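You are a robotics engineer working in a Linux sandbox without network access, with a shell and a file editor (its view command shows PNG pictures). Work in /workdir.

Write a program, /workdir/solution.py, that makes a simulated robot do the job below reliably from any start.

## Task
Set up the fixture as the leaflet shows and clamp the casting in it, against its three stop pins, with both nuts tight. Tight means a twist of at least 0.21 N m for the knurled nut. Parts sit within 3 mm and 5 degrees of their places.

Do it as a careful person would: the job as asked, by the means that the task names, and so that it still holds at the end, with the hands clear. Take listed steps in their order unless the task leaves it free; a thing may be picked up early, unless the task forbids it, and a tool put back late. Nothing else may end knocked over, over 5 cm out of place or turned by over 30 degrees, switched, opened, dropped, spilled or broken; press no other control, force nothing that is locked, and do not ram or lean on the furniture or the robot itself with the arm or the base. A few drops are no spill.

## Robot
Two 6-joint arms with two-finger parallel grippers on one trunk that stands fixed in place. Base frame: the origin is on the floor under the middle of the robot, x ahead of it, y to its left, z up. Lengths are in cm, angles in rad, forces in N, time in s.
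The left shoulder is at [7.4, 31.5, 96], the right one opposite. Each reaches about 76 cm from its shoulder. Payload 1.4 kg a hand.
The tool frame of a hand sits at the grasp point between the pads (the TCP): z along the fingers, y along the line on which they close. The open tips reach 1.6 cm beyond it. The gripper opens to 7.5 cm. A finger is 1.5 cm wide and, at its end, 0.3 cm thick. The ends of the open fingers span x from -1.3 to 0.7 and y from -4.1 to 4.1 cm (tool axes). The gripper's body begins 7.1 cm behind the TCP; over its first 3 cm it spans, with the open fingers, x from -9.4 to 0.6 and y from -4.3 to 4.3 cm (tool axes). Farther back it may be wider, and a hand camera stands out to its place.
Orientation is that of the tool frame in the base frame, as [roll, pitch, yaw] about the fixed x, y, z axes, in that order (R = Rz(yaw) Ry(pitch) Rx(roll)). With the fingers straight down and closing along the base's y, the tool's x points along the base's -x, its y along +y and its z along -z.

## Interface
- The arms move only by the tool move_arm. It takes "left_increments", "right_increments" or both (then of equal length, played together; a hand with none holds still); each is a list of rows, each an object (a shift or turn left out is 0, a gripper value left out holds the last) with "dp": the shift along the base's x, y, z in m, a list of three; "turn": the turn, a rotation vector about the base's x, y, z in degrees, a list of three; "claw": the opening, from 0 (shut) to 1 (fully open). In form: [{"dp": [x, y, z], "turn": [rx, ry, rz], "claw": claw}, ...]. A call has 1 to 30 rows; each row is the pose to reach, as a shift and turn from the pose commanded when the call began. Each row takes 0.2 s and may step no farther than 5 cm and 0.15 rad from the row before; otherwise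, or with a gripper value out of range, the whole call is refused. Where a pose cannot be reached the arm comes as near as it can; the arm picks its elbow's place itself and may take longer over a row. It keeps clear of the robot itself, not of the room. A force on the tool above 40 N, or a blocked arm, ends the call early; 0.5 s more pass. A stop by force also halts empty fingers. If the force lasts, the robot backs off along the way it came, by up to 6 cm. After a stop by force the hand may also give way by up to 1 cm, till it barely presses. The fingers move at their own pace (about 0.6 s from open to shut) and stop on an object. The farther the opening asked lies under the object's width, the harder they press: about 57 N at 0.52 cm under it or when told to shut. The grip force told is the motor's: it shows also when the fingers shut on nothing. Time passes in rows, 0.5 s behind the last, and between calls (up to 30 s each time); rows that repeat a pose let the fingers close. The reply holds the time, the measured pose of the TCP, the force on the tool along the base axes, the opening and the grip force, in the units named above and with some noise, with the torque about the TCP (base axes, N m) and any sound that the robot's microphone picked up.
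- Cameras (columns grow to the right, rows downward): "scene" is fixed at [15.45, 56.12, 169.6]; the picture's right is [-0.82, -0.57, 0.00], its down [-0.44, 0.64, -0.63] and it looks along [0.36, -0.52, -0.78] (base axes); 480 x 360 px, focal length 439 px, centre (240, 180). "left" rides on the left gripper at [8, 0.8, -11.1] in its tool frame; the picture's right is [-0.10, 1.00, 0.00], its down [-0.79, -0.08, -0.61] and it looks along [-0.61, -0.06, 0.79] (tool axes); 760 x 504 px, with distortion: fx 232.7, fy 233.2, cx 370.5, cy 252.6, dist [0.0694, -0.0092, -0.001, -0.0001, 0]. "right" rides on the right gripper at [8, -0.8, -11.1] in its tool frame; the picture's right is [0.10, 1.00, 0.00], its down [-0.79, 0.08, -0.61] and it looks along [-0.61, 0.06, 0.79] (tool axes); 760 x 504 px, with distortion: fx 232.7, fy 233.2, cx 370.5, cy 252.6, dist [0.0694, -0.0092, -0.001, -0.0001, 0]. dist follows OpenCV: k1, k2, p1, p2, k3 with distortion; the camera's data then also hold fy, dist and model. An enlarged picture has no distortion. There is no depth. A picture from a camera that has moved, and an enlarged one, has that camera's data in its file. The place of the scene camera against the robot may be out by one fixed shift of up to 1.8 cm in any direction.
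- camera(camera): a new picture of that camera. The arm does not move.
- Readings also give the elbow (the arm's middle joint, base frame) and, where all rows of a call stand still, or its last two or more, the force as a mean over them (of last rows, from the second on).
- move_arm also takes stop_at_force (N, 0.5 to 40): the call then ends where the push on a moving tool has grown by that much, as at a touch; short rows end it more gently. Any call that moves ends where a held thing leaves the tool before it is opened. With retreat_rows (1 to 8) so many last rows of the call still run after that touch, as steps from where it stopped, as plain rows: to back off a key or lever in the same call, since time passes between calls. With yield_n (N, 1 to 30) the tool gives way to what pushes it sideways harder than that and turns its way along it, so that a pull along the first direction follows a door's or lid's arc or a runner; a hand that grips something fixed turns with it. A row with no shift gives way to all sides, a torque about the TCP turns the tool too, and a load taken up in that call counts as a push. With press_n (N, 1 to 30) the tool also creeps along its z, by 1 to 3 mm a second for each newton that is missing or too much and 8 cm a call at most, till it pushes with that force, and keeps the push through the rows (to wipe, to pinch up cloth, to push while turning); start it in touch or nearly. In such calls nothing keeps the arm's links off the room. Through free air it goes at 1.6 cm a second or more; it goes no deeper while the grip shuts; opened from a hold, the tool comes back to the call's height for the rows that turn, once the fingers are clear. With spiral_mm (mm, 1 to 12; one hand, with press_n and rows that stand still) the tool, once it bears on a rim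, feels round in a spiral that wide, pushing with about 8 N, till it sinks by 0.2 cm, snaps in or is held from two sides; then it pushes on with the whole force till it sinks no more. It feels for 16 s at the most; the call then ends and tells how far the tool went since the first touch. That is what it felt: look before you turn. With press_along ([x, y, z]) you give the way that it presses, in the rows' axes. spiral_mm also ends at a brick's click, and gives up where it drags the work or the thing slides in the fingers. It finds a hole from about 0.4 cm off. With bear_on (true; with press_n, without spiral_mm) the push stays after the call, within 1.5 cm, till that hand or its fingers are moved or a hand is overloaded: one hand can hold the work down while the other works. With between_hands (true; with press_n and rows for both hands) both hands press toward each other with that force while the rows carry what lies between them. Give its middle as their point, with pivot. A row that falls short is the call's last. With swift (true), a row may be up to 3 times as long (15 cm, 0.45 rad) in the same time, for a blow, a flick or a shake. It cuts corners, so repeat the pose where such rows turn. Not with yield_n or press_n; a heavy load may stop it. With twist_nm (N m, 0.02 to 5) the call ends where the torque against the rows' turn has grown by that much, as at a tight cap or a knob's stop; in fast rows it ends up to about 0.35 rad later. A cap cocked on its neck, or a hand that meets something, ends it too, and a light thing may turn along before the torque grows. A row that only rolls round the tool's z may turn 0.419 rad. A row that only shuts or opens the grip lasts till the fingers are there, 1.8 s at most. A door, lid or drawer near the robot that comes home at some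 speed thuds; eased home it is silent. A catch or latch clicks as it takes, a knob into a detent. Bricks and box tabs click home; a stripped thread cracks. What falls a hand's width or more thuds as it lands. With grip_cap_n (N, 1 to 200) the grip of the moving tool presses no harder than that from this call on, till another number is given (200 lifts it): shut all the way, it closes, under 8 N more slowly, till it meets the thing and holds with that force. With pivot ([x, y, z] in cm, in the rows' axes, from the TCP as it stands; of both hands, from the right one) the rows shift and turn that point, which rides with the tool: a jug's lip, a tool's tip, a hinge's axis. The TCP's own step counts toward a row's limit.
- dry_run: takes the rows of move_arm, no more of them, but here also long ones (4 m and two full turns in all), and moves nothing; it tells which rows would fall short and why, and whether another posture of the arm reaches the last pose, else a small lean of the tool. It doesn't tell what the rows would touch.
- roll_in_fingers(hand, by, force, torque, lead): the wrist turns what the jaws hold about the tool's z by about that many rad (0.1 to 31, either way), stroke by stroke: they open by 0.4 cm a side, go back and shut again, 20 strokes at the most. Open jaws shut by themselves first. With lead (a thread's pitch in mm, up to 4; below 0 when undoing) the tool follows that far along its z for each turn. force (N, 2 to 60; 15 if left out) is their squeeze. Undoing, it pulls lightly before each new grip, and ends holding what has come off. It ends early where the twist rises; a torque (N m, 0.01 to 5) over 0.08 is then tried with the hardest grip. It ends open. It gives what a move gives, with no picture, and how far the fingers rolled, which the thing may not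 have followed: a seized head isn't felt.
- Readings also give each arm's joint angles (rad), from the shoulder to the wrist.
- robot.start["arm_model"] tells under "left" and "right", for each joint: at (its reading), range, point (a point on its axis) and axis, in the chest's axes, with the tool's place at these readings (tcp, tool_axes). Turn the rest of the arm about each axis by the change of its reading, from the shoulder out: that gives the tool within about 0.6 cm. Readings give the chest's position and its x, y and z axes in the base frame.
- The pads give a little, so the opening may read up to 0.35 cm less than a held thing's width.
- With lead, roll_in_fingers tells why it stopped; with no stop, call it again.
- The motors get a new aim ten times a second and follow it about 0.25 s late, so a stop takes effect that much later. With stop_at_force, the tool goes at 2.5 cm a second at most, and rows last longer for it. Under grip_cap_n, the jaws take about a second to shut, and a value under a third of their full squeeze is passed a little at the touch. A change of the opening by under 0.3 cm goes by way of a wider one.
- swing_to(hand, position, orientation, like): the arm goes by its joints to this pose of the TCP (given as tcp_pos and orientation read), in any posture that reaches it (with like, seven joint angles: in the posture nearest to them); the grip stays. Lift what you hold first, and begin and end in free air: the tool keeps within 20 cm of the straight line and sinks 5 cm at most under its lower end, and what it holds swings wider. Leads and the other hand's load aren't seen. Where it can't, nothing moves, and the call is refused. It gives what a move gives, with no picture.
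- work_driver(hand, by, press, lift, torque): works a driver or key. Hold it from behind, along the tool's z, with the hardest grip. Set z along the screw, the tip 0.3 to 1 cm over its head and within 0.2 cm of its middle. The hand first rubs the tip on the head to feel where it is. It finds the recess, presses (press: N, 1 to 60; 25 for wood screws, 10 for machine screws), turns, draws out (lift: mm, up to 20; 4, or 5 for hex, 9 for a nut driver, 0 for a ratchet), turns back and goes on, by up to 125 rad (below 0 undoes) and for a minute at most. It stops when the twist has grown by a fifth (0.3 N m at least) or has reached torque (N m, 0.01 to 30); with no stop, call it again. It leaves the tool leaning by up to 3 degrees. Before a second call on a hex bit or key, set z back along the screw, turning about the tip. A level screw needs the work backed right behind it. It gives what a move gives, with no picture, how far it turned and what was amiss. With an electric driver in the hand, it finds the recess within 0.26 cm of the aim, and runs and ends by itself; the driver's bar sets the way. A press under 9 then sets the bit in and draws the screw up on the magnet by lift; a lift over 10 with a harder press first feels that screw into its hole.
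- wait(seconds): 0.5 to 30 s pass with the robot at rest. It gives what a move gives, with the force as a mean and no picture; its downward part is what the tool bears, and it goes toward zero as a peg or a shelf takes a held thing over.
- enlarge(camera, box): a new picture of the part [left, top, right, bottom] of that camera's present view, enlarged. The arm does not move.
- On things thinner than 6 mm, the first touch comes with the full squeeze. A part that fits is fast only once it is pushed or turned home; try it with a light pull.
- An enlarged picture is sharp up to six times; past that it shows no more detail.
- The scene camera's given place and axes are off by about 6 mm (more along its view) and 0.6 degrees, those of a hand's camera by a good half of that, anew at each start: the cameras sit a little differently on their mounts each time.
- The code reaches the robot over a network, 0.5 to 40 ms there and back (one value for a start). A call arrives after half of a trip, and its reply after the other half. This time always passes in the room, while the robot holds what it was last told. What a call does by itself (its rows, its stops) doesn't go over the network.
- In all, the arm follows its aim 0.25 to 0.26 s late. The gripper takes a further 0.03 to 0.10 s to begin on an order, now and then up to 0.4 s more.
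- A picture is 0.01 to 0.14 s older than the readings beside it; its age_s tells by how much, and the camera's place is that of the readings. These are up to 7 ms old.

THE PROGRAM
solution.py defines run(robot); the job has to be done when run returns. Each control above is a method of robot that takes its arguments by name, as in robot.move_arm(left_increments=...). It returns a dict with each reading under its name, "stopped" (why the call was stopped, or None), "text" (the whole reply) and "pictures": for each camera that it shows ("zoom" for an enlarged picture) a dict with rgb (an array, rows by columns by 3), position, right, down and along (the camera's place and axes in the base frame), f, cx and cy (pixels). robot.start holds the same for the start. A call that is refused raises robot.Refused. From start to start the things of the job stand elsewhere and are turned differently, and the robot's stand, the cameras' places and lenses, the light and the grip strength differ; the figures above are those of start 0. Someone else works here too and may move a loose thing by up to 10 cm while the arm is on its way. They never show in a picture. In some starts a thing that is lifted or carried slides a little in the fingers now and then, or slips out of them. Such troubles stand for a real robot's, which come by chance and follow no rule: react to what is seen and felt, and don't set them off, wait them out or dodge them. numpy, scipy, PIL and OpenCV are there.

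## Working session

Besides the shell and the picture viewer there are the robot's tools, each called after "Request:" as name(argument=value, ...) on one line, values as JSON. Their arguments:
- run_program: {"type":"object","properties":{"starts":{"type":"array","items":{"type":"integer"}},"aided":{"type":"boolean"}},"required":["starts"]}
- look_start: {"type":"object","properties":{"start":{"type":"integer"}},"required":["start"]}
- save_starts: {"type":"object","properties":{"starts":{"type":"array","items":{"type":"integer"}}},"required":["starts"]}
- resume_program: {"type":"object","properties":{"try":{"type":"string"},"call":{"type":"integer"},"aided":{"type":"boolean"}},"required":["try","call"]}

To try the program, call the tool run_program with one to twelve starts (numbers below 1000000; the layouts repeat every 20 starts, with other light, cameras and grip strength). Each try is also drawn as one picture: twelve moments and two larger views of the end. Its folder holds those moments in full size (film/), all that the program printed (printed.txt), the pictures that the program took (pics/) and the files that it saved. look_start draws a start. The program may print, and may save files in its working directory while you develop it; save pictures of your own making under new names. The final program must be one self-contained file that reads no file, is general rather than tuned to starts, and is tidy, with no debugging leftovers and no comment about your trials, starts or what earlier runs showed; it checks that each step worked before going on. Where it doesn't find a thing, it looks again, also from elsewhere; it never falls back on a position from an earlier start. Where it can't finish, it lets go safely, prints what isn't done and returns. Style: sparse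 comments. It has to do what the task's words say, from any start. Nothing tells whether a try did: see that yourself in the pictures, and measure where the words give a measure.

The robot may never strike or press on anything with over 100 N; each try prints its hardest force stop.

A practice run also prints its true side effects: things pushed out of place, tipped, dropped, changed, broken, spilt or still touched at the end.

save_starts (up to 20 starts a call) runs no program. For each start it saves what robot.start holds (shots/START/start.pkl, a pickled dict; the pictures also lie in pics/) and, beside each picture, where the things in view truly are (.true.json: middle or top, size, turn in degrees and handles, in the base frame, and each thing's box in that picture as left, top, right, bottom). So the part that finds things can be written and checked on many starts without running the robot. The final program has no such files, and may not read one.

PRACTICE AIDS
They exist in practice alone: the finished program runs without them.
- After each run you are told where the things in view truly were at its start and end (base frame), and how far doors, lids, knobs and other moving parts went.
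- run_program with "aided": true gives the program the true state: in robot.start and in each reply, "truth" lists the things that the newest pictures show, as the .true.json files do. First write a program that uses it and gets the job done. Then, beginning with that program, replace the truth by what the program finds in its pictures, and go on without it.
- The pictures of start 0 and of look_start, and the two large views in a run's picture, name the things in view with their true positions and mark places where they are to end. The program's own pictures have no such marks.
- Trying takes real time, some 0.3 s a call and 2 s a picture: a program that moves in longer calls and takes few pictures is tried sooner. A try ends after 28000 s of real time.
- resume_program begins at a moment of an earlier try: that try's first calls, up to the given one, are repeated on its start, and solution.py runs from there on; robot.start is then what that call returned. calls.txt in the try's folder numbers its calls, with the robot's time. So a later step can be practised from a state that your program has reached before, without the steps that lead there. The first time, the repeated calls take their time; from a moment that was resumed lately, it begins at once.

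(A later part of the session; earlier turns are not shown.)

View /tmp/m.png

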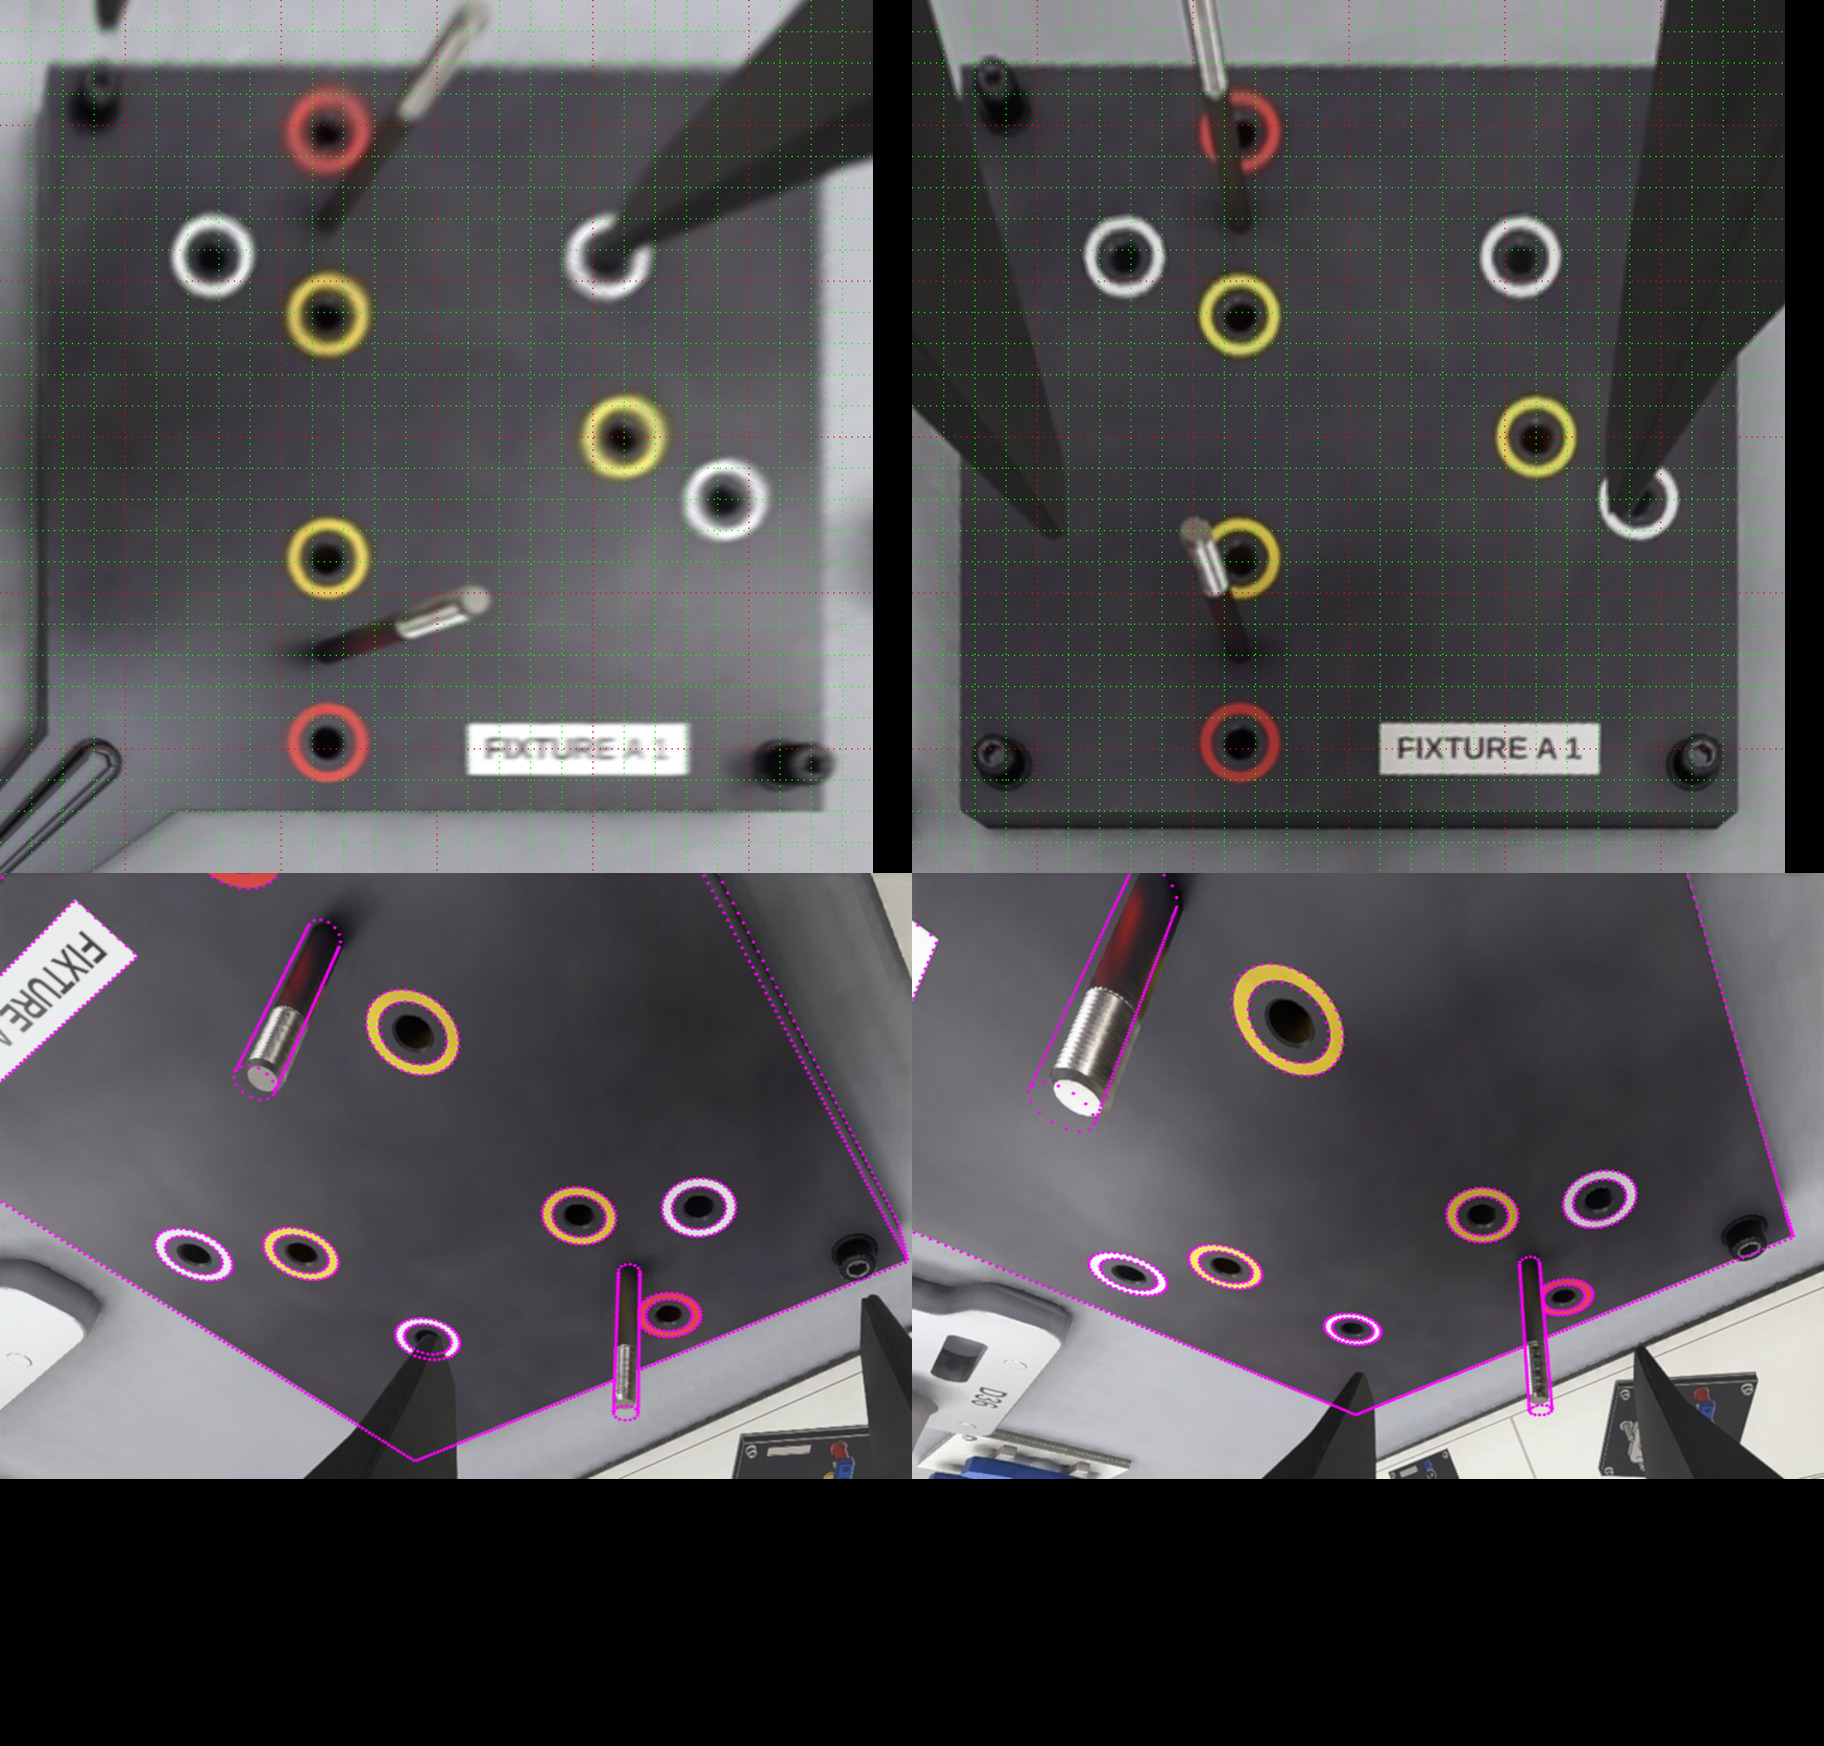

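```bash
cd /workdir; ls; ls src dev runs; wc -l src/* dev/*; cat src/a_base.py src/b_shapes.py
```

```text
dev
pics
runs
shots
solution.py
src
start0
dev:
ba.py
base0.py
fing.py
kin.py
lib.py
mont.py
u.py

runs:
002_start12
003_start0
004_start0
004_start1
004_start10
004_start13
004_start14
004_start17
004_start19
004_start2
004_start3
004_start5
004_start7
004_start9
005_start0
006_start0
007_start0

src:
a_base.py
b_shapes.py
c_vision.py
d_parts.py
   81 src/a_base.py
  161 src/b_shapes.py
  131 src/c_vision.py
   13 src/d_parts.py
   66 dev/ba.py
   56 dev/base0.py
   51 dev/fing.py
   33 dev/kin.py
   18 dev/lib.py
    3 dev/mont.py
   43 dev/u.py
  656 total
"""Sets up the casting fixture as its leaflet shows and clamps the casting in it.

Lengths are in cm. The world frame is the fixture plate's: its origin lies in the middle of the
plate's face, z points up and x runs from the near stud to the far one.
"""
import itertools

import cv2
import numpy as np
from scipy.spatial import ConvexHull
from scipy.spatial.transform import Rotation

X, Y, Z = np.eye(3)


class Trouble(Exception):
    """A step did not work out."""


def vec(*values):
    return np.array(values, float)


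def unit(v):
    return v / (np.linalg.norm(v, axis=-1, keepdims=True) + 1e-12)


def norm(v):
    return float(np.linalg.norm(v))


def rot(w):
    return cv2.Rodrigues(np.array(w, float))[0]


def rotvec(matrix):
    return Rotation.from_matrix(matrix).as_rotvec()


def yawed(degrees):
    return rot(Z * np.radians(degrees))


def wrap(degrees):
    return (degrees + 180.0) % 360.0 - 180.0


def bearing(v):
    return float(np.degrees(np.arctan2(v[1], v[0])))


class Pose:
    def __init__(self, p=(0, 0, 0), R=np.eye(3)):
        self.p, self.R = np.array(p, float), R

    def __call__(self, points):
        return np.asarray(points, float) @ self.R.T + self.p

    def __mul__(self, other):
        return Pose(self(other.p), self.R @ other.R)

    def inverse(self):
        return Pose(-self.p @ self.R, self.R.T)

    def moved(self, shift, turn=(0, 0, 0)):
        return Pose(self.p + shift, rot(turn) @ self.R)

    def to(self, other):
        """The shift and turn that lead from this pose to the other."""
        return np.r_[other.p - self.p, rotvec(other.R @ self.R.T)]

    def turned_about(self, point, turn):
        return Pose(point + rot(turn) @ (self.p - point), rot(turn) @ self.R)

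    @property
    def yaw(self):
        return bearing(self.R[:, 0])

    @property
    def lean(self):
        return float(np.degrees(np.arccos(np.clip(self.R[2, 2], -1, 1))))
# ---------------------------------------------------------------- shapes

def circle(x, y, radius, count=40):
    angles = np.arange(count) * 2 * np.pi / count
    return np.c_[x + radius * np.cos(angles), y + radius * np.sin(angles)]


def rounded(corners):
    """A polygon from (x, y, radius) corners."""
    points = []
    for before, corner, after in zip(np.roll(corners, 1, 0), np.array(corners), np.roll(corners, -1, 0)):
        a, b = unit(before[:2] - corner[:2]), unit(after[:2] - corner[:2])
        half = np.arccos(a @ b) / 2
        middle = corner[:2] + unit(a + b) * corner[2] / np.sin(half)
        first, last = (corner[:2] + v * corner[2] / np.tan(half) - middle for v in (a, b))
        points += [middle + corner[2] * unit(first + t * (last - first))
                   for t in np.linspace(0, 1, 7 if corner[2] else 1)]
    return np.array(points)


def rectangle(x0, x1, y0, y1, radius=0.0):
    return rounded([(x0, y0, radius), (x1, y0, radius), (x1, y1, radius), (x0, y1, radius)])


def trace(polygon, height, spacing):
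    """Points at even steps round a polygon, with their tangents."""
    sides = np.roll(polygon, -1, 0) - polygon
    lengths = np.linalg.norm(sides, axis=1)
    ends = np.cumsum(lengths)
    count = max(int(ends[-1] / spacing), 14)
    at = (np.arange(count) + 0.5) * ends[-1] / count
    side = np.searchsorted(ends, at)
    tangents = unit(sides[side])
    points = polygon[side] + tangents * (at - ends[side] + lengths[side])[:, None]
    return np.c_[points, np.full(count, height)], np.c_[tangents, np.zeros(count)]


def segment(a, b, spacing):
    count = max(int(norm(b - a) / spacing), 1)
    return a + (b - a) * ((np.arange(count) + 0.5) / count)[:, None], np.tile(unit(b - a), (count, 1))


def joined(curves):
    curves = list(curves) + [(np.zeros((0, 3)), np.zeros((0, 3)))]
    return np.vstack([c[0] for c in curves]), np.vstack([c[1] for c in curves])


class Region:
    """Signed distances to a polygon with holes."""

    def __init__(self, outline, holes=()):
        self.low = outline.min(0) - 1
        self.cell = max(np.ptp(outline, axis=0).max() / 500, 0.015)
        size = ((outline.max(0) + 1 - self.low) / self.cell).astype(int) + 1
        mask = np.zeros(size[::-1], np.uint8)
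        for polygon, value in [(outline, 1)] + [(hole, 0) for hole in holes]:
            cv2.fillPoly(mask, [np.round((polygon - self.low) / self.cell * 16).astype(np.int32)], value, shift=4)
        outside, inside = (cv2.distanceTransform(m, cv2.DIST_L2, 5) for m in (1 - mask, mask))
        self.map = (outside - inside + mask) * self.cell

    def distance(self, u, v):
        u, v = (u - self.low[0]) / self.cell, (v - self.low[1]) / self.cell
        i, j = np.clip(v, 0, self.map.shape[0] - 1), np.clip(u, 0, self.map.shape[1] - 1)
        return self.map[(i + 0.5).astype(int), (j + 0.5).astype(int)] + np.hypot(i - v, j - u) * self.cell


class Lathe:
    """A solid of revolution from its (radius, height) profile, which runs up the outside."""

    def __init__(self, profile, at=(0, 0)):
        self.profile, self.at = np.array(profile, float), vec(*at, 0)
        bore = self.profile.copy()
        bore[bore[:, 0] == 0, 0] = -1
        self.region = Region(bore)
        radius, low, high = self.profile[:, 0].max(), self.profile[:, 1].min(), self.profile[:, 1].max()
        self.bounds = self.at + vec(-radius, -radius, low), self.at + vec(radius, radius, high)

    def distance(self, points):
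        points = points - self.at
        return self.region.distance(np.hypot(points[..., 0], points[..., 1]), points[..., 2])

    def edges(self, eye, spacing):
        curves, eye = [], eye - self.at
        for (r0, z0), (r1, z1) in zip(self.profile, np.roll(self.profile, -1, 0)):
            if r0 > 0:
                curves.append(trace(circle(0, 0, r0, 90), z0, spacing))
            if r0 > 0 and z1 - z0 > 0.2:
                graze = (r0 + (r1 - r0) / (z1 - z0) * (eye[2] - z0)) / max(norm(eye[:2]), 1e-6)
                for side in (1, -1) if abs(graze) < 0.9 else ():
                    out = yawed(bearing(eye) + side * np.degrees(np.arccos(graze)))[:, 0]
                    curves.append(segment(r0 * out + z0 * Z, r1 * out + z1 * Z, spacing / 2))
        points, tangents = joined(curves)
        return points + self.at, tangents


class Prism:
    def __init__(self, outline, low, high, holes=(), marks=()):
        self.outline, self.low, self.high = np.array(outline, float), low, high
        self.drawn = [self.outline, *holes, *marks]
        self.region = Region(self.outline, holes)
        self.bounds = vec(*self.outline.min(0), low), vec(*self.outline.max(0), high)

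    def distance(self, points):
        flat = self.region.distance(points[..., 0], points[..., 1])
        upright = np.maximum(self.low - points[..., 2], points[..., 2] - self.high)
        return np.where((flat > 0) & (upright > 0), np.hypot(flat, upright), np.maximum(flat, upright))

    def edges(self, eye, spacing):
        curves = [trace(polygon, self.high, spacing) for polygon in self.drawn]
        curves.append(trace(self.outline, self.low, spacing * 1.5))
        sides = unit(np.roll(self.outline, -1, 0) - self.outline)
        for corner, a, b in zip(self.outline, sides, np.roll(sides, 1, 0)):
            if a @ b < 0.6:
                curves.append(segment(vec(*corner, self.low), vec(*corner, self.high), spacing))
        return joined(curves)


class Hull:
    def __init__(self, points):
        self.planes = np.unique(ConvexHull(points).equations.round(4), axis=0)
        self.bounds = points.min(0), points.max(0)

    def distance(self, points):
        return (points @ self.planes[:, :3].T + self.planes[:, 3]).max(-1)


class Body:
    """Solids at a pose."""

    def __init__(self, solids, pose):
        self.solids, self.pose = solids, pose

    def distance(self, points):
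        local = self.pose.inverse()(points)
        return np.min([solid.distance(local) for solid in self.solids], 0)

    def corners(self):
        return self.pose([c for solid in self.solids for c in itertools.product(*zip(*solid.bounds))])

    def hides(self, points, eye, margin):
        inverse = self.pose.inverse()
        points = inverse(points)
        rays = inverse(eye) - points
        hidden = np.zeros(len(points), bool)
        for solid in self.solids:
            with np.errstate(divide='ignore', invalid='ignore'):
                a, b = (solid.bounds[0] - 0.3 - points) / rays, (solid.bounds[1] + 0.3 - points) / rays
            near, far = np.minimum(a, b).max(1).clip(0), np.maximum(a, b).min(1).clip(None, 1)
            met = np.flatnonzero((near < far) & ~hidden)
            steps = near[met, None] + (far - near)[met, None] * np.linspace(0, 1, 22) ** 1.5
            hidden[met] = solid.distance(points[met, None] + rays[met, None] * steps[..., None]).min(1) < margin
        return hidden

    def edges(self, eye, spacing, others=(), margin=-0.03):
        """The edges that can be seen from the eye, in the body's own frame."""
        local = self.pose.inverse()(eye)
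        points, tangents = joined(solid.edges(local, spacing) for solid in self.solids)
        for body in (self, *others):
            seen = ~body.hides(self.pose(points), eye, -0.025 if body is self else margin)
            points, tangents = points[seen], tangents[seen]
        return points, tangents
```

```bash
cd /workdir; cat src/c_vision.py src/d_parts.py dev/lib.py dev/u.py dev/kin.py dev/base0.py
```

```text
# ---------------------------------------------------------------- pictures

class View:
    """A picture with the pose of its camera (x right, y down, z along)."""

    def __init__(self, picture, pose):
        self.pose = pose
        self.rgb = picture['rgb']
        self.f = vec(picture['f'], picture.get('fy', picture['f']))
        self.centre = vec(picture['cx'], picture['cy']) - 0.5
        self.dist = picture.get('dist')
        self.size = vec(*self.rgb.shape[1::-1])
        self.tone = cv2.GaussianBlur(self.rgb.astype(np.float32) + 40, (0, 0), 0.7)

    def project(self, points, pose=None):
        pose = pose or self.pose
        local = (points - pose.p) @ pose.R
        xy = local[..., :2] / np.maximum(local[..., 2:], 0.05)
        if self.dist is not None:
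            k1, k2, p1, p2 = self.dist[:4]
            x, y = xy[..., 0], xy[..., 1]
            r = np.minimum(x * x + y * y, 4.5)
            s = 1 + k1 * r + k2 * r * r
            xy = np.stack([x * s + 2 * p1 * x * y + p2 * (r + 2 * x * x),
                           y * s + 2 * p2 * x * y + p1 * (r + 2 * y * y)], -1)
        return xy * self.f + self.centre

    def rays(self, pixels):
        xy = (np.asarray(pixels, float).reshape(-1, 2) - self.centre) / self.f
        if self.dist is not None:
            xy = cv2.undistortPointsIter(xy[:, None], np.eye(3), np.array(self.dist, float),
                                         None, None, (3, 20, 1e-9))[:, 0]
        return np.c_[xy, np.ones(len(xy))] @ self.pose.R.T

    def on_plane(self, pixels, height):
        rays = self.rays(pixels)
        return self.pose.p + rays * (height - self.pose.p[2]) / np.minimum(rays[:, 2:], -1e-3)

    def scale(self, point):
        """Pixels per cm at a point."""
        return self.f[0] / max((point - self.pose.p) @ self.pose.R[:, 2], 1.0)

    def shows(self, pixels):
        return ((pixels > 2) & (pixels < self.size - 3)).all(-1)

    def colour(self, points):
        pixels = self.project(points)
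        pixels = pixels[self.shows(pixels)]
        return np.median(sample(self.rgb, pixels[None])[0], 0) if len(pixels) else None


def sample(image, pixels):
    return cv2.remap(image, pixels.astype(np.float32), None, cv2.INTER_LINEAR,
                     borderMode=cv2.BORDER_REPLICATE)


def edge_field(tone, blur, floor=0.012):
    """Edge directions as doubled angles, of length near 1 on an edge of any contrast."""
    gx, gy = (cv2.Sobel(np.log(tone), cv2.CV_32F, a, b) / 8 for a, b in ((1, 0), (0, 1)))
    xx, yy, xy = (gx * gx).mean(2), (gy * gy).mean(2), (gx * gy).mean(2)
    field = np.dstack([xx - yy, 2 * xy]) / (xx + yy + floor ** 2)[..., None]
    return cv2.GaussianBlur(field, (0, 0), blur)


def doubled(normals):
    return np.stack([normals[..., 0] ** 2 - normals[..., 1] ** 2,
                     2 * normals[..., 0] * normals[..., 1]], -1)


def image_normals(view, points, tangents, camera=None):
    pixels = view.project(points, camera)
    along = unit(view.project(points + 0.01 * tangents, camera) - pixels)
    return pixels, along[..., ::-1] * vec(-1, 1)


def edge_offsets(view, pixels, normals, reach):
    """How far along each normal the likeliest edge lies, and how strong it is."""
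    steps = np.arange(-np.ceil(reach) - 1, np.ceil(reach) + 1.1, 0.5)
    line = pixels[:, None] + normals[:, None] * steps[:, None]
    side = normals[:, None, ::-1] * vec(-1, 1)
    profile = sum(sample(view.tone, line + k * side) for k in (-1.2, 0, 1.2)) / 3
    slope = np.sqrt(((profile[:, 2:] - profile[:, :-2]) ** 2).mean(2))
    before, here, after = slope[:, :-2], slope[:, 1:-1], slope[:, 2:]
    steps = steps[2:-2]
    contrast = here / profile[:, 2:-2].mean(2)
    merit = np.sqrt(contrast) * ((here >= before) & (here > after)) * np.exp(-0.7 * (steps / reach) ** 2)
    rows, best = np.arange(len(pixels)), merit.argmax(1)
    a, b, c = before[rows, best], here[rows, best], after[rows, best]
    offsets = steps[best] + np.clip(0.25 * (a - c) / np.minimum(a - 2 * b + c, -1e-9), -0.25, 0.25)
    return offsets, contrast[rows, best] * (merit[rows, best] > 0)


class Fit:
    def __init__(self, values, spread, support, count):
        self.values, self.spread, self.support, self.count = values, spread, support, count


def fit_edges(view, model, sigma, reaches, start=None):
    """Finds the values for which a model's edges lie on the picture's.

    model(values, frozen) gives the edge points, their tangents, the camera's pose and what it
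    needs to give the same points again for values nearby. The values' prior is 0 +- sigma.
    """
    sigma = np.asarray(sigma, float)
    values = np.zeros(len(sigma)) if start is None else np.array(start, float)
    spread, support, count = np.diag(sigma ** 2), 0.0, 0
    for reach in reaches:
        points, tangents, camera, frozen = model(values, None)
        pixels, normals = image_normals(view, points, tangents, camera)
        keep = view.shows(pixels)
        if keep.sum() < 12:
            return Fit(values, np.diag(sigma ** 2), 0.0, 0)
        pixels, normals = pixels[keep], normals[keep]
        offsets, strength = edge_offsets(view, pixels, normals, reach)
        slopes = []
        for step in np.diag(sigma * 1e-3):
            points, _, camera, _ = model(values + step, frozen)
            slopes.append(((view.project(points[keep], camera) - pixels) * normals).sum(1) * 1e3)
        slopes = np.array(slopes).T
        trust = np.clip((strength - 0.004) / 0.02, 0, 1)
        change, noise = np.zeros(len(sigma)), max(reach / 4, 0.5)
        for width in (4, 2, 1, 1):
            miss = offsets - slopes @ change
            weight = trust / (1 + (miss / (width * noise)) ** 2) ** 2 / (3 * noise) ** 2
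            normal = slopes.T @ (slopes * weight[:, None]) + np.eye(len(sigma))
            change = np.linalg.solve(normal, slopes.T @ (weight * offsets) - values / sigma)
        values = values + change * sigma
        spread = np.linalg.inv(normal) * np.outer(sigma, sigma)
        agree = (np.abs(offsets - slopes @ change) < max(1.0, reach / 2.5)) & (strength > 0.009)
        support, count = float(agree.mean()), int(agree.sum())
    return Fit(values, spread, support, count)
# ---------------------------------------------------------------- the fixture and its parts

BENCH = -2.0
HOLES = {'pad': [(3.9, 3.5), (0.0, -6.0), (-3.9, 3.5)],
         'pin': [(5.785, -5.5), (5.785, 7.2), (-2.0, -9.28)],
         'post': [(9.8, 3.5), (-9.8, 3.5)]}
STUDS = [(7.0, 3.5), (-7.0, 3.5)]
STUD_TOP = 6.5
RING = (0.92, 1.27)
PLATE = [Prism(rectangle(-12, 12, -12.5, 12.5), BENCH, 0, marks=[
    *(circle(x, y, r) for holes in HOLES.values() for x, y in holes for r in RING),
    rectangle(-10.8, -9.2, -8.0, -1.0)])]
POSTS = [Lathe([(0, 0), (0.4, 0), (0.4, STUD_TOP), (0, STUD_TOP)], at) for at in STUDS]
import sys,glob,pickle,json,time; sys.path.insert(0,'/workdir/dev')
import u
for _f in sorted(glob.glob('/workdir/src/[a-y]_*.py')): exec(compile(open(_f).read(),_f,'exec'))
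from scipy.optimize import least_squares
np.set_printoptions(precision=3,suppress=True,linewidth=200)
def readpose(c): return Pose(c['position'],Rotation.from_matrix(np.array([c['right'],c['down'],c['along']]).T).as_matrix())
def draw(v,P,im=None,col=(255,0,255),cam=None):
    im=v.rgb.copy() if im is None else im
    for p in v.project(P,cam):
        if np.abs(p).max()<5000: cv2.circle(im,(int(round(p[0]*8)),int(round(p[1]*8))),6,col,-1,cv2.LINE_AA,3)
    return im
def ortho(v,x0,x1,y0,y1,z,s,grid=1):
    A,B=np.meshgrid(np.arange(x1,x0,-1/s),np.arange(y1,y0,-1/s),indexing='ij')
    im=sample(v.rgb,v.project(np.stack([A,B,A*0+z],-1)))
    if grid:
        for k in np.arange(np.ceil(x0+.01),x1,grid): im[int(round((x1-k)*s))%im.shape[0],::5]=(0,255,0) if k%5 else (255,0,0)
        for k in np.arange(np.ceil(y0+.01),y1,grid): im[::5,int(round((y1-k)*s))%im.shape[1]]=(0,255,0) if k%5 else (255,0,0)
    return im
import numpy as np, json, glob, cv2, pickle
from PIL import Image
def load(f):
    c=json.load(open(f[:-4]+'.json'))
    c={k:(np.array(v) if isinstance(v,list) else v) for k,v in c.items()}
    c['rgb']=np.array(Image.open(f).convert('RGB'))
    return c
def ray(c,u,v):
    if 'dist' in c:
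        K=np.array([[c['f'],0,c['cx']],[0,c.get('fy',c['f']),c['cy']],[0,0,1]])
        x,y=cv2.undistortPoints(np.array([[[u,v]]],float),K,np.array(c['dist']))[0,0]
    else: x,y=(u-c['cx'])/c['f'],(v-c['cy'])/c.get('fy',c['f'])
    return c['right']*x+c['down']*y+c['along']
def onz(c,u,v,z):
    d=ray(c,u,v); return c['position']+d*(z-c['position'][2])/d[2]
def montage(fs,out='/tmp/m.png',cols=4,scale=1):
    ims=[Image.open(f).convert('RGB') if isinstance(f,str) else Image.fromarray(f) for f in fs]
    w=int(max(i.width for i in ims)*scale);h=int(max(i.height for i in ims)*scale)
    W=Image.new('RGB',(w*min(cols,len(ims)),h*((len(ims)+cols-1)//cols)))
    for k,i in enumerate(ims): W.paste(i.resize((int(i.width*scale),int(i.height*scale)),Image.LANCZOS),((k%cols)*w,(k//cols)*h))
    W.save(out)
def proj(c,P):
    d=np.asarray(P,float)-c['position']
    z=d@c['along'];x=d@c['right']/z;y=d@c['down']/z
    if 'dist' in c:
        k1,k2,p1,p2,k3=c['dist'];r=x*x+y*y;s=1+k1*r+k2*r*r
        x,y=x*s+2*p1*x*y+p2*(r+2*x*x),y*s+p1*(r+2*y*y)+2*p2*x*y
    return np.stack([c['cx']+c['f']*x,c['cy']+c.get('fy',c['f'])*y],-1)
def ortho(c,x0,x1,y0,y1,z,s):
    X,Y=np.meshgrid(np.arange(x1,x0,-1/s),np.arange(y1,y0,-1/s),indexing='ij')
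    uv=proj(c,np.stack([X,Y,X*0+z],-1)).astype(np.float32)
    return cv2.remap(c['rgb'],uv[...,0],uv[...,1],cv2.INTER_CUBIC)
def plot(series,size=(600,300),title=''):
    im=np.full((size[1],size[0],3),255,np.uint8)
    X=np.concatenate([np.asarray(s[0],float) for s in series]);Y=np.concatenate([np.asarray(s[1],float) for s in series])
    x0,x1,y0,y1=X.min(),X.max()+1e-9,Y.min(),Y.max()+1e-9
    cols=[(200,0,0),(0,140,0),(0,0,220),(200,120,0),(150,0,150),(0,150,150),(0,0,0)]
    if y0<0<y1: v=int(size[1]-20-(0-y0)/(y1-y0)*(size[1]-40)); cv2.line(im,(0,v),(size[0],v),(200,200,200))
    for k,(x,y) in enumerate(series):
        P=np.c_[20+(np.asarray(x)-x0)/(x1-x0)*(size[0]-40),size[1]-20-(np.asarray(y)-y0)/(y1-y0)*(size[1]-40)].astype(np.int32)
        cv2.polylines(im,[P],False,cols[k%7],1,cv2.LINE_AA)
    cv2.putText(im,f'{title} x {x0:.3g}..{x1:.3g} y {y0:.3g}..{y1:.3g}',(5,13),0,.45,(0,0,0),1,cv2.LINE_AA)
    return im
import numpy as np, pickle
from scipy.spatial.transform import Rotation as Rot
DOWN = np.diag([-1.0, 1.0, -1.0])
def rv(w): return Rot.from_rotvec(w).as_matrix()
def Rz(d): return rv([0,0,np.radians(d)])
def Ry(d): return rv([0,np.radians(d),0])
def Rx(d): return rv([np.radians(d),0,0])
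class Kin:
    def __init__(s, m, chest=(0,0,96)):
        J=[0,1,3,4,5,6]; s.J=J
        s.q0=np.array(m['at'])[J]; s.lim=np.array(m['range'])[J]
        s.pt=np.array(m['point'])[J]+chest; s.ax=np.array(m['axis'])[J]; s.ax/=np.linalg.norm(s.ax,axis=1)[:,None]
        s.p0=np.array(m['tcp'])+chest; s.R0=Rot.from_matrix(np.array(m['tool_axes']).T).as_matrix()
    def fk(s,q):
        R=np.eye(3);t=np.zeros(3);A=[];P=[]
        for i in range(6):
            A.append(R@s.ax[i]);P.append(R@s.pt[i]+t)
            Ri=rv(s.ax[i]*(q[i]-s.q0[i]))
            t=t+R@(s.pt[i]-Ri@s.pt[i]);R=R@Ri
        p=R@s.p0+t
        A=np.array(A);P=np.array(P)
        return p,R@s.R0,np.vstack([np.cross(A,p-P).T,A.T])
    def ik(s,p,R,q=None,lim=False):
        q=s.q0.copy() if q is None else np.array(q,float)
        for i in range(100):
            p1,R1,J=s.fk(q)
            e=np.r_[p-p1,20*Rot.from_matrix(R@R1.T).as_rotvec()]
            if np.linalg.norm(e)<1e-3: break
            J=J*np.array([1,1,1,20,20,20])[:,None]
            d=J.T@np.linalg.solve(J@J.T+0.5*np.eye(6),e)
            q+=d*min(1,0.3/np.abs(d).max())
            if lim: q=np.clip(q,s.lim[:,0],s.lim[:,1])
        return q,np.linalg.norm(e)
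import numpy as np, pickle
from scipy.spatial.transform import Rotation as Rot
DOWN = np.diag([-1.0, 1.0, -1.0])
def Rz(d): return Rot.from_euler('z', d, degrees=True).as_matrix()
def Ry(d): return Rot.from_euler('y', d, degrees=True).as_matrix()
def Rx(d): return Rot.from_euler('x', d, degrees=True).as_matrix()
class Bot:
    def __init__(s, robot):
        s.robot = robot; s.r = robot.start; s.log = []
    def pose(s, h):
        return np.array(s.r[h+'_tcp_pos']), Rot.from_euler('xyz', s.r[h+'_orientation']).as_matrix()
    def call(s, name, **k):
        r = getattr(s.robot, name)(**k)
        if 'left_tcp_pos' in r: s.r = r
        s.log.append((name, k, {a: b for a, b in r.items() if a != 'pictures'}))
        return r
    def rel(s, h, d, w=(0,0,0), claw=None, step=3.0, hold=0, **k):
        d = np.array(d, float); w = np.array(w, float)
        n = int(max(1, np.ceil(np.linalg.norm(d)/step), np.ceil(np.linalg.norm(w)/7)))
        rows = [{'dp': list(d*(i+1)/n/100), 'turn': list(w*(i+1)/n)} for i in range(n)]
        rows += [dict(rows[-1]) for _ in range(hold)]
        if claw is not None:
            for r in rows: r['claw'] = claw
        return s.call('move_arm', **{h+'_increments': rows}, **k)
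    def goto(s, h, p, R=DOWN, **k):
        p0, R0 = s.pose(h)
        return s.rel(h, np.array(p)-p0, Rot.from_matrix(R@R0.T).as_rotvec(degrees=True), **k)
    def show(s, h, tag=''):
        p, R = s.pose(h)
        print(tag, 't', s.r['t'], p, Rot.from_matrix(R@DOWN.T).as_rotvec(degrees=True).round(1), 'F', s.r[h+'_wrist_force'], 'T', s.r[h+'_torque'], 'w', s.r[h+'_gripper_width'], s.r[h+'_finger_force'], s.r['stopped'] or '')
    def zoom(s, h, P, w):
        c = s.cam[h]
    def save(s):
        pickle.dump(s.log, open('log.pkl', 'wb'))
def tool(psi, th): return Rz(psi) @ Ry(-th) @ DOWN
def azim(h, p): return np.degrees(np.arctan2(p[1]-(30 if h=='left' else -30), p[0]-6))
def campose(b, h):
    p, R = b.pose(h)
    s = 1 if h == 'left' else -1
    Rc = np.array([[-0.10*s, 1, 0], [-0.79, -0.08*s, -0.61], [-0.61, -0.06*s, 0.79]]).T
    return p + R@np.array([8, 0.8*s, -11.1]), R@Rc
def zoom_at(b, h, P, half):
    c, R = campose(b, h)
    d = R.T@(np.array(P)-c)
    x, y = d[:2]/d[2]; r = x*x+y*y; s = 1+0.0694*r-0.0092*r*r
    u, v = 370.5+232.7*x*s, 252.6+232.7*y*s
    w = max(63, half*232.7/d[2]); hh = w*504/760
    u = np.clip(u, w, 760-w); v = np.clip(v, hh, 504-hh)
    return b.call('enlarge', camera=h, box=[int(u-w), int(v-hh), int(u+w), int(v+hh)])
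def zoom_scene(b, P, half):
    c = b.robot.start['pictures']['scene']
    d = np.array(P)-c['position']; z = d@c['along']
    u, v = c['cx']+c['f']*d@c['right']/z, c['cy']+c['f']*d@c['down']/z
    w = max(40, half*c['f']/z); hh = w*.75
    u = np.clip(u, w, 480-w); v = np.clip(v, hh, 360-hh)
    return b.call('enlarge', camera='scene', box=[int(u-w), int(v-hh), int(u+w), int(v+hh)])
```

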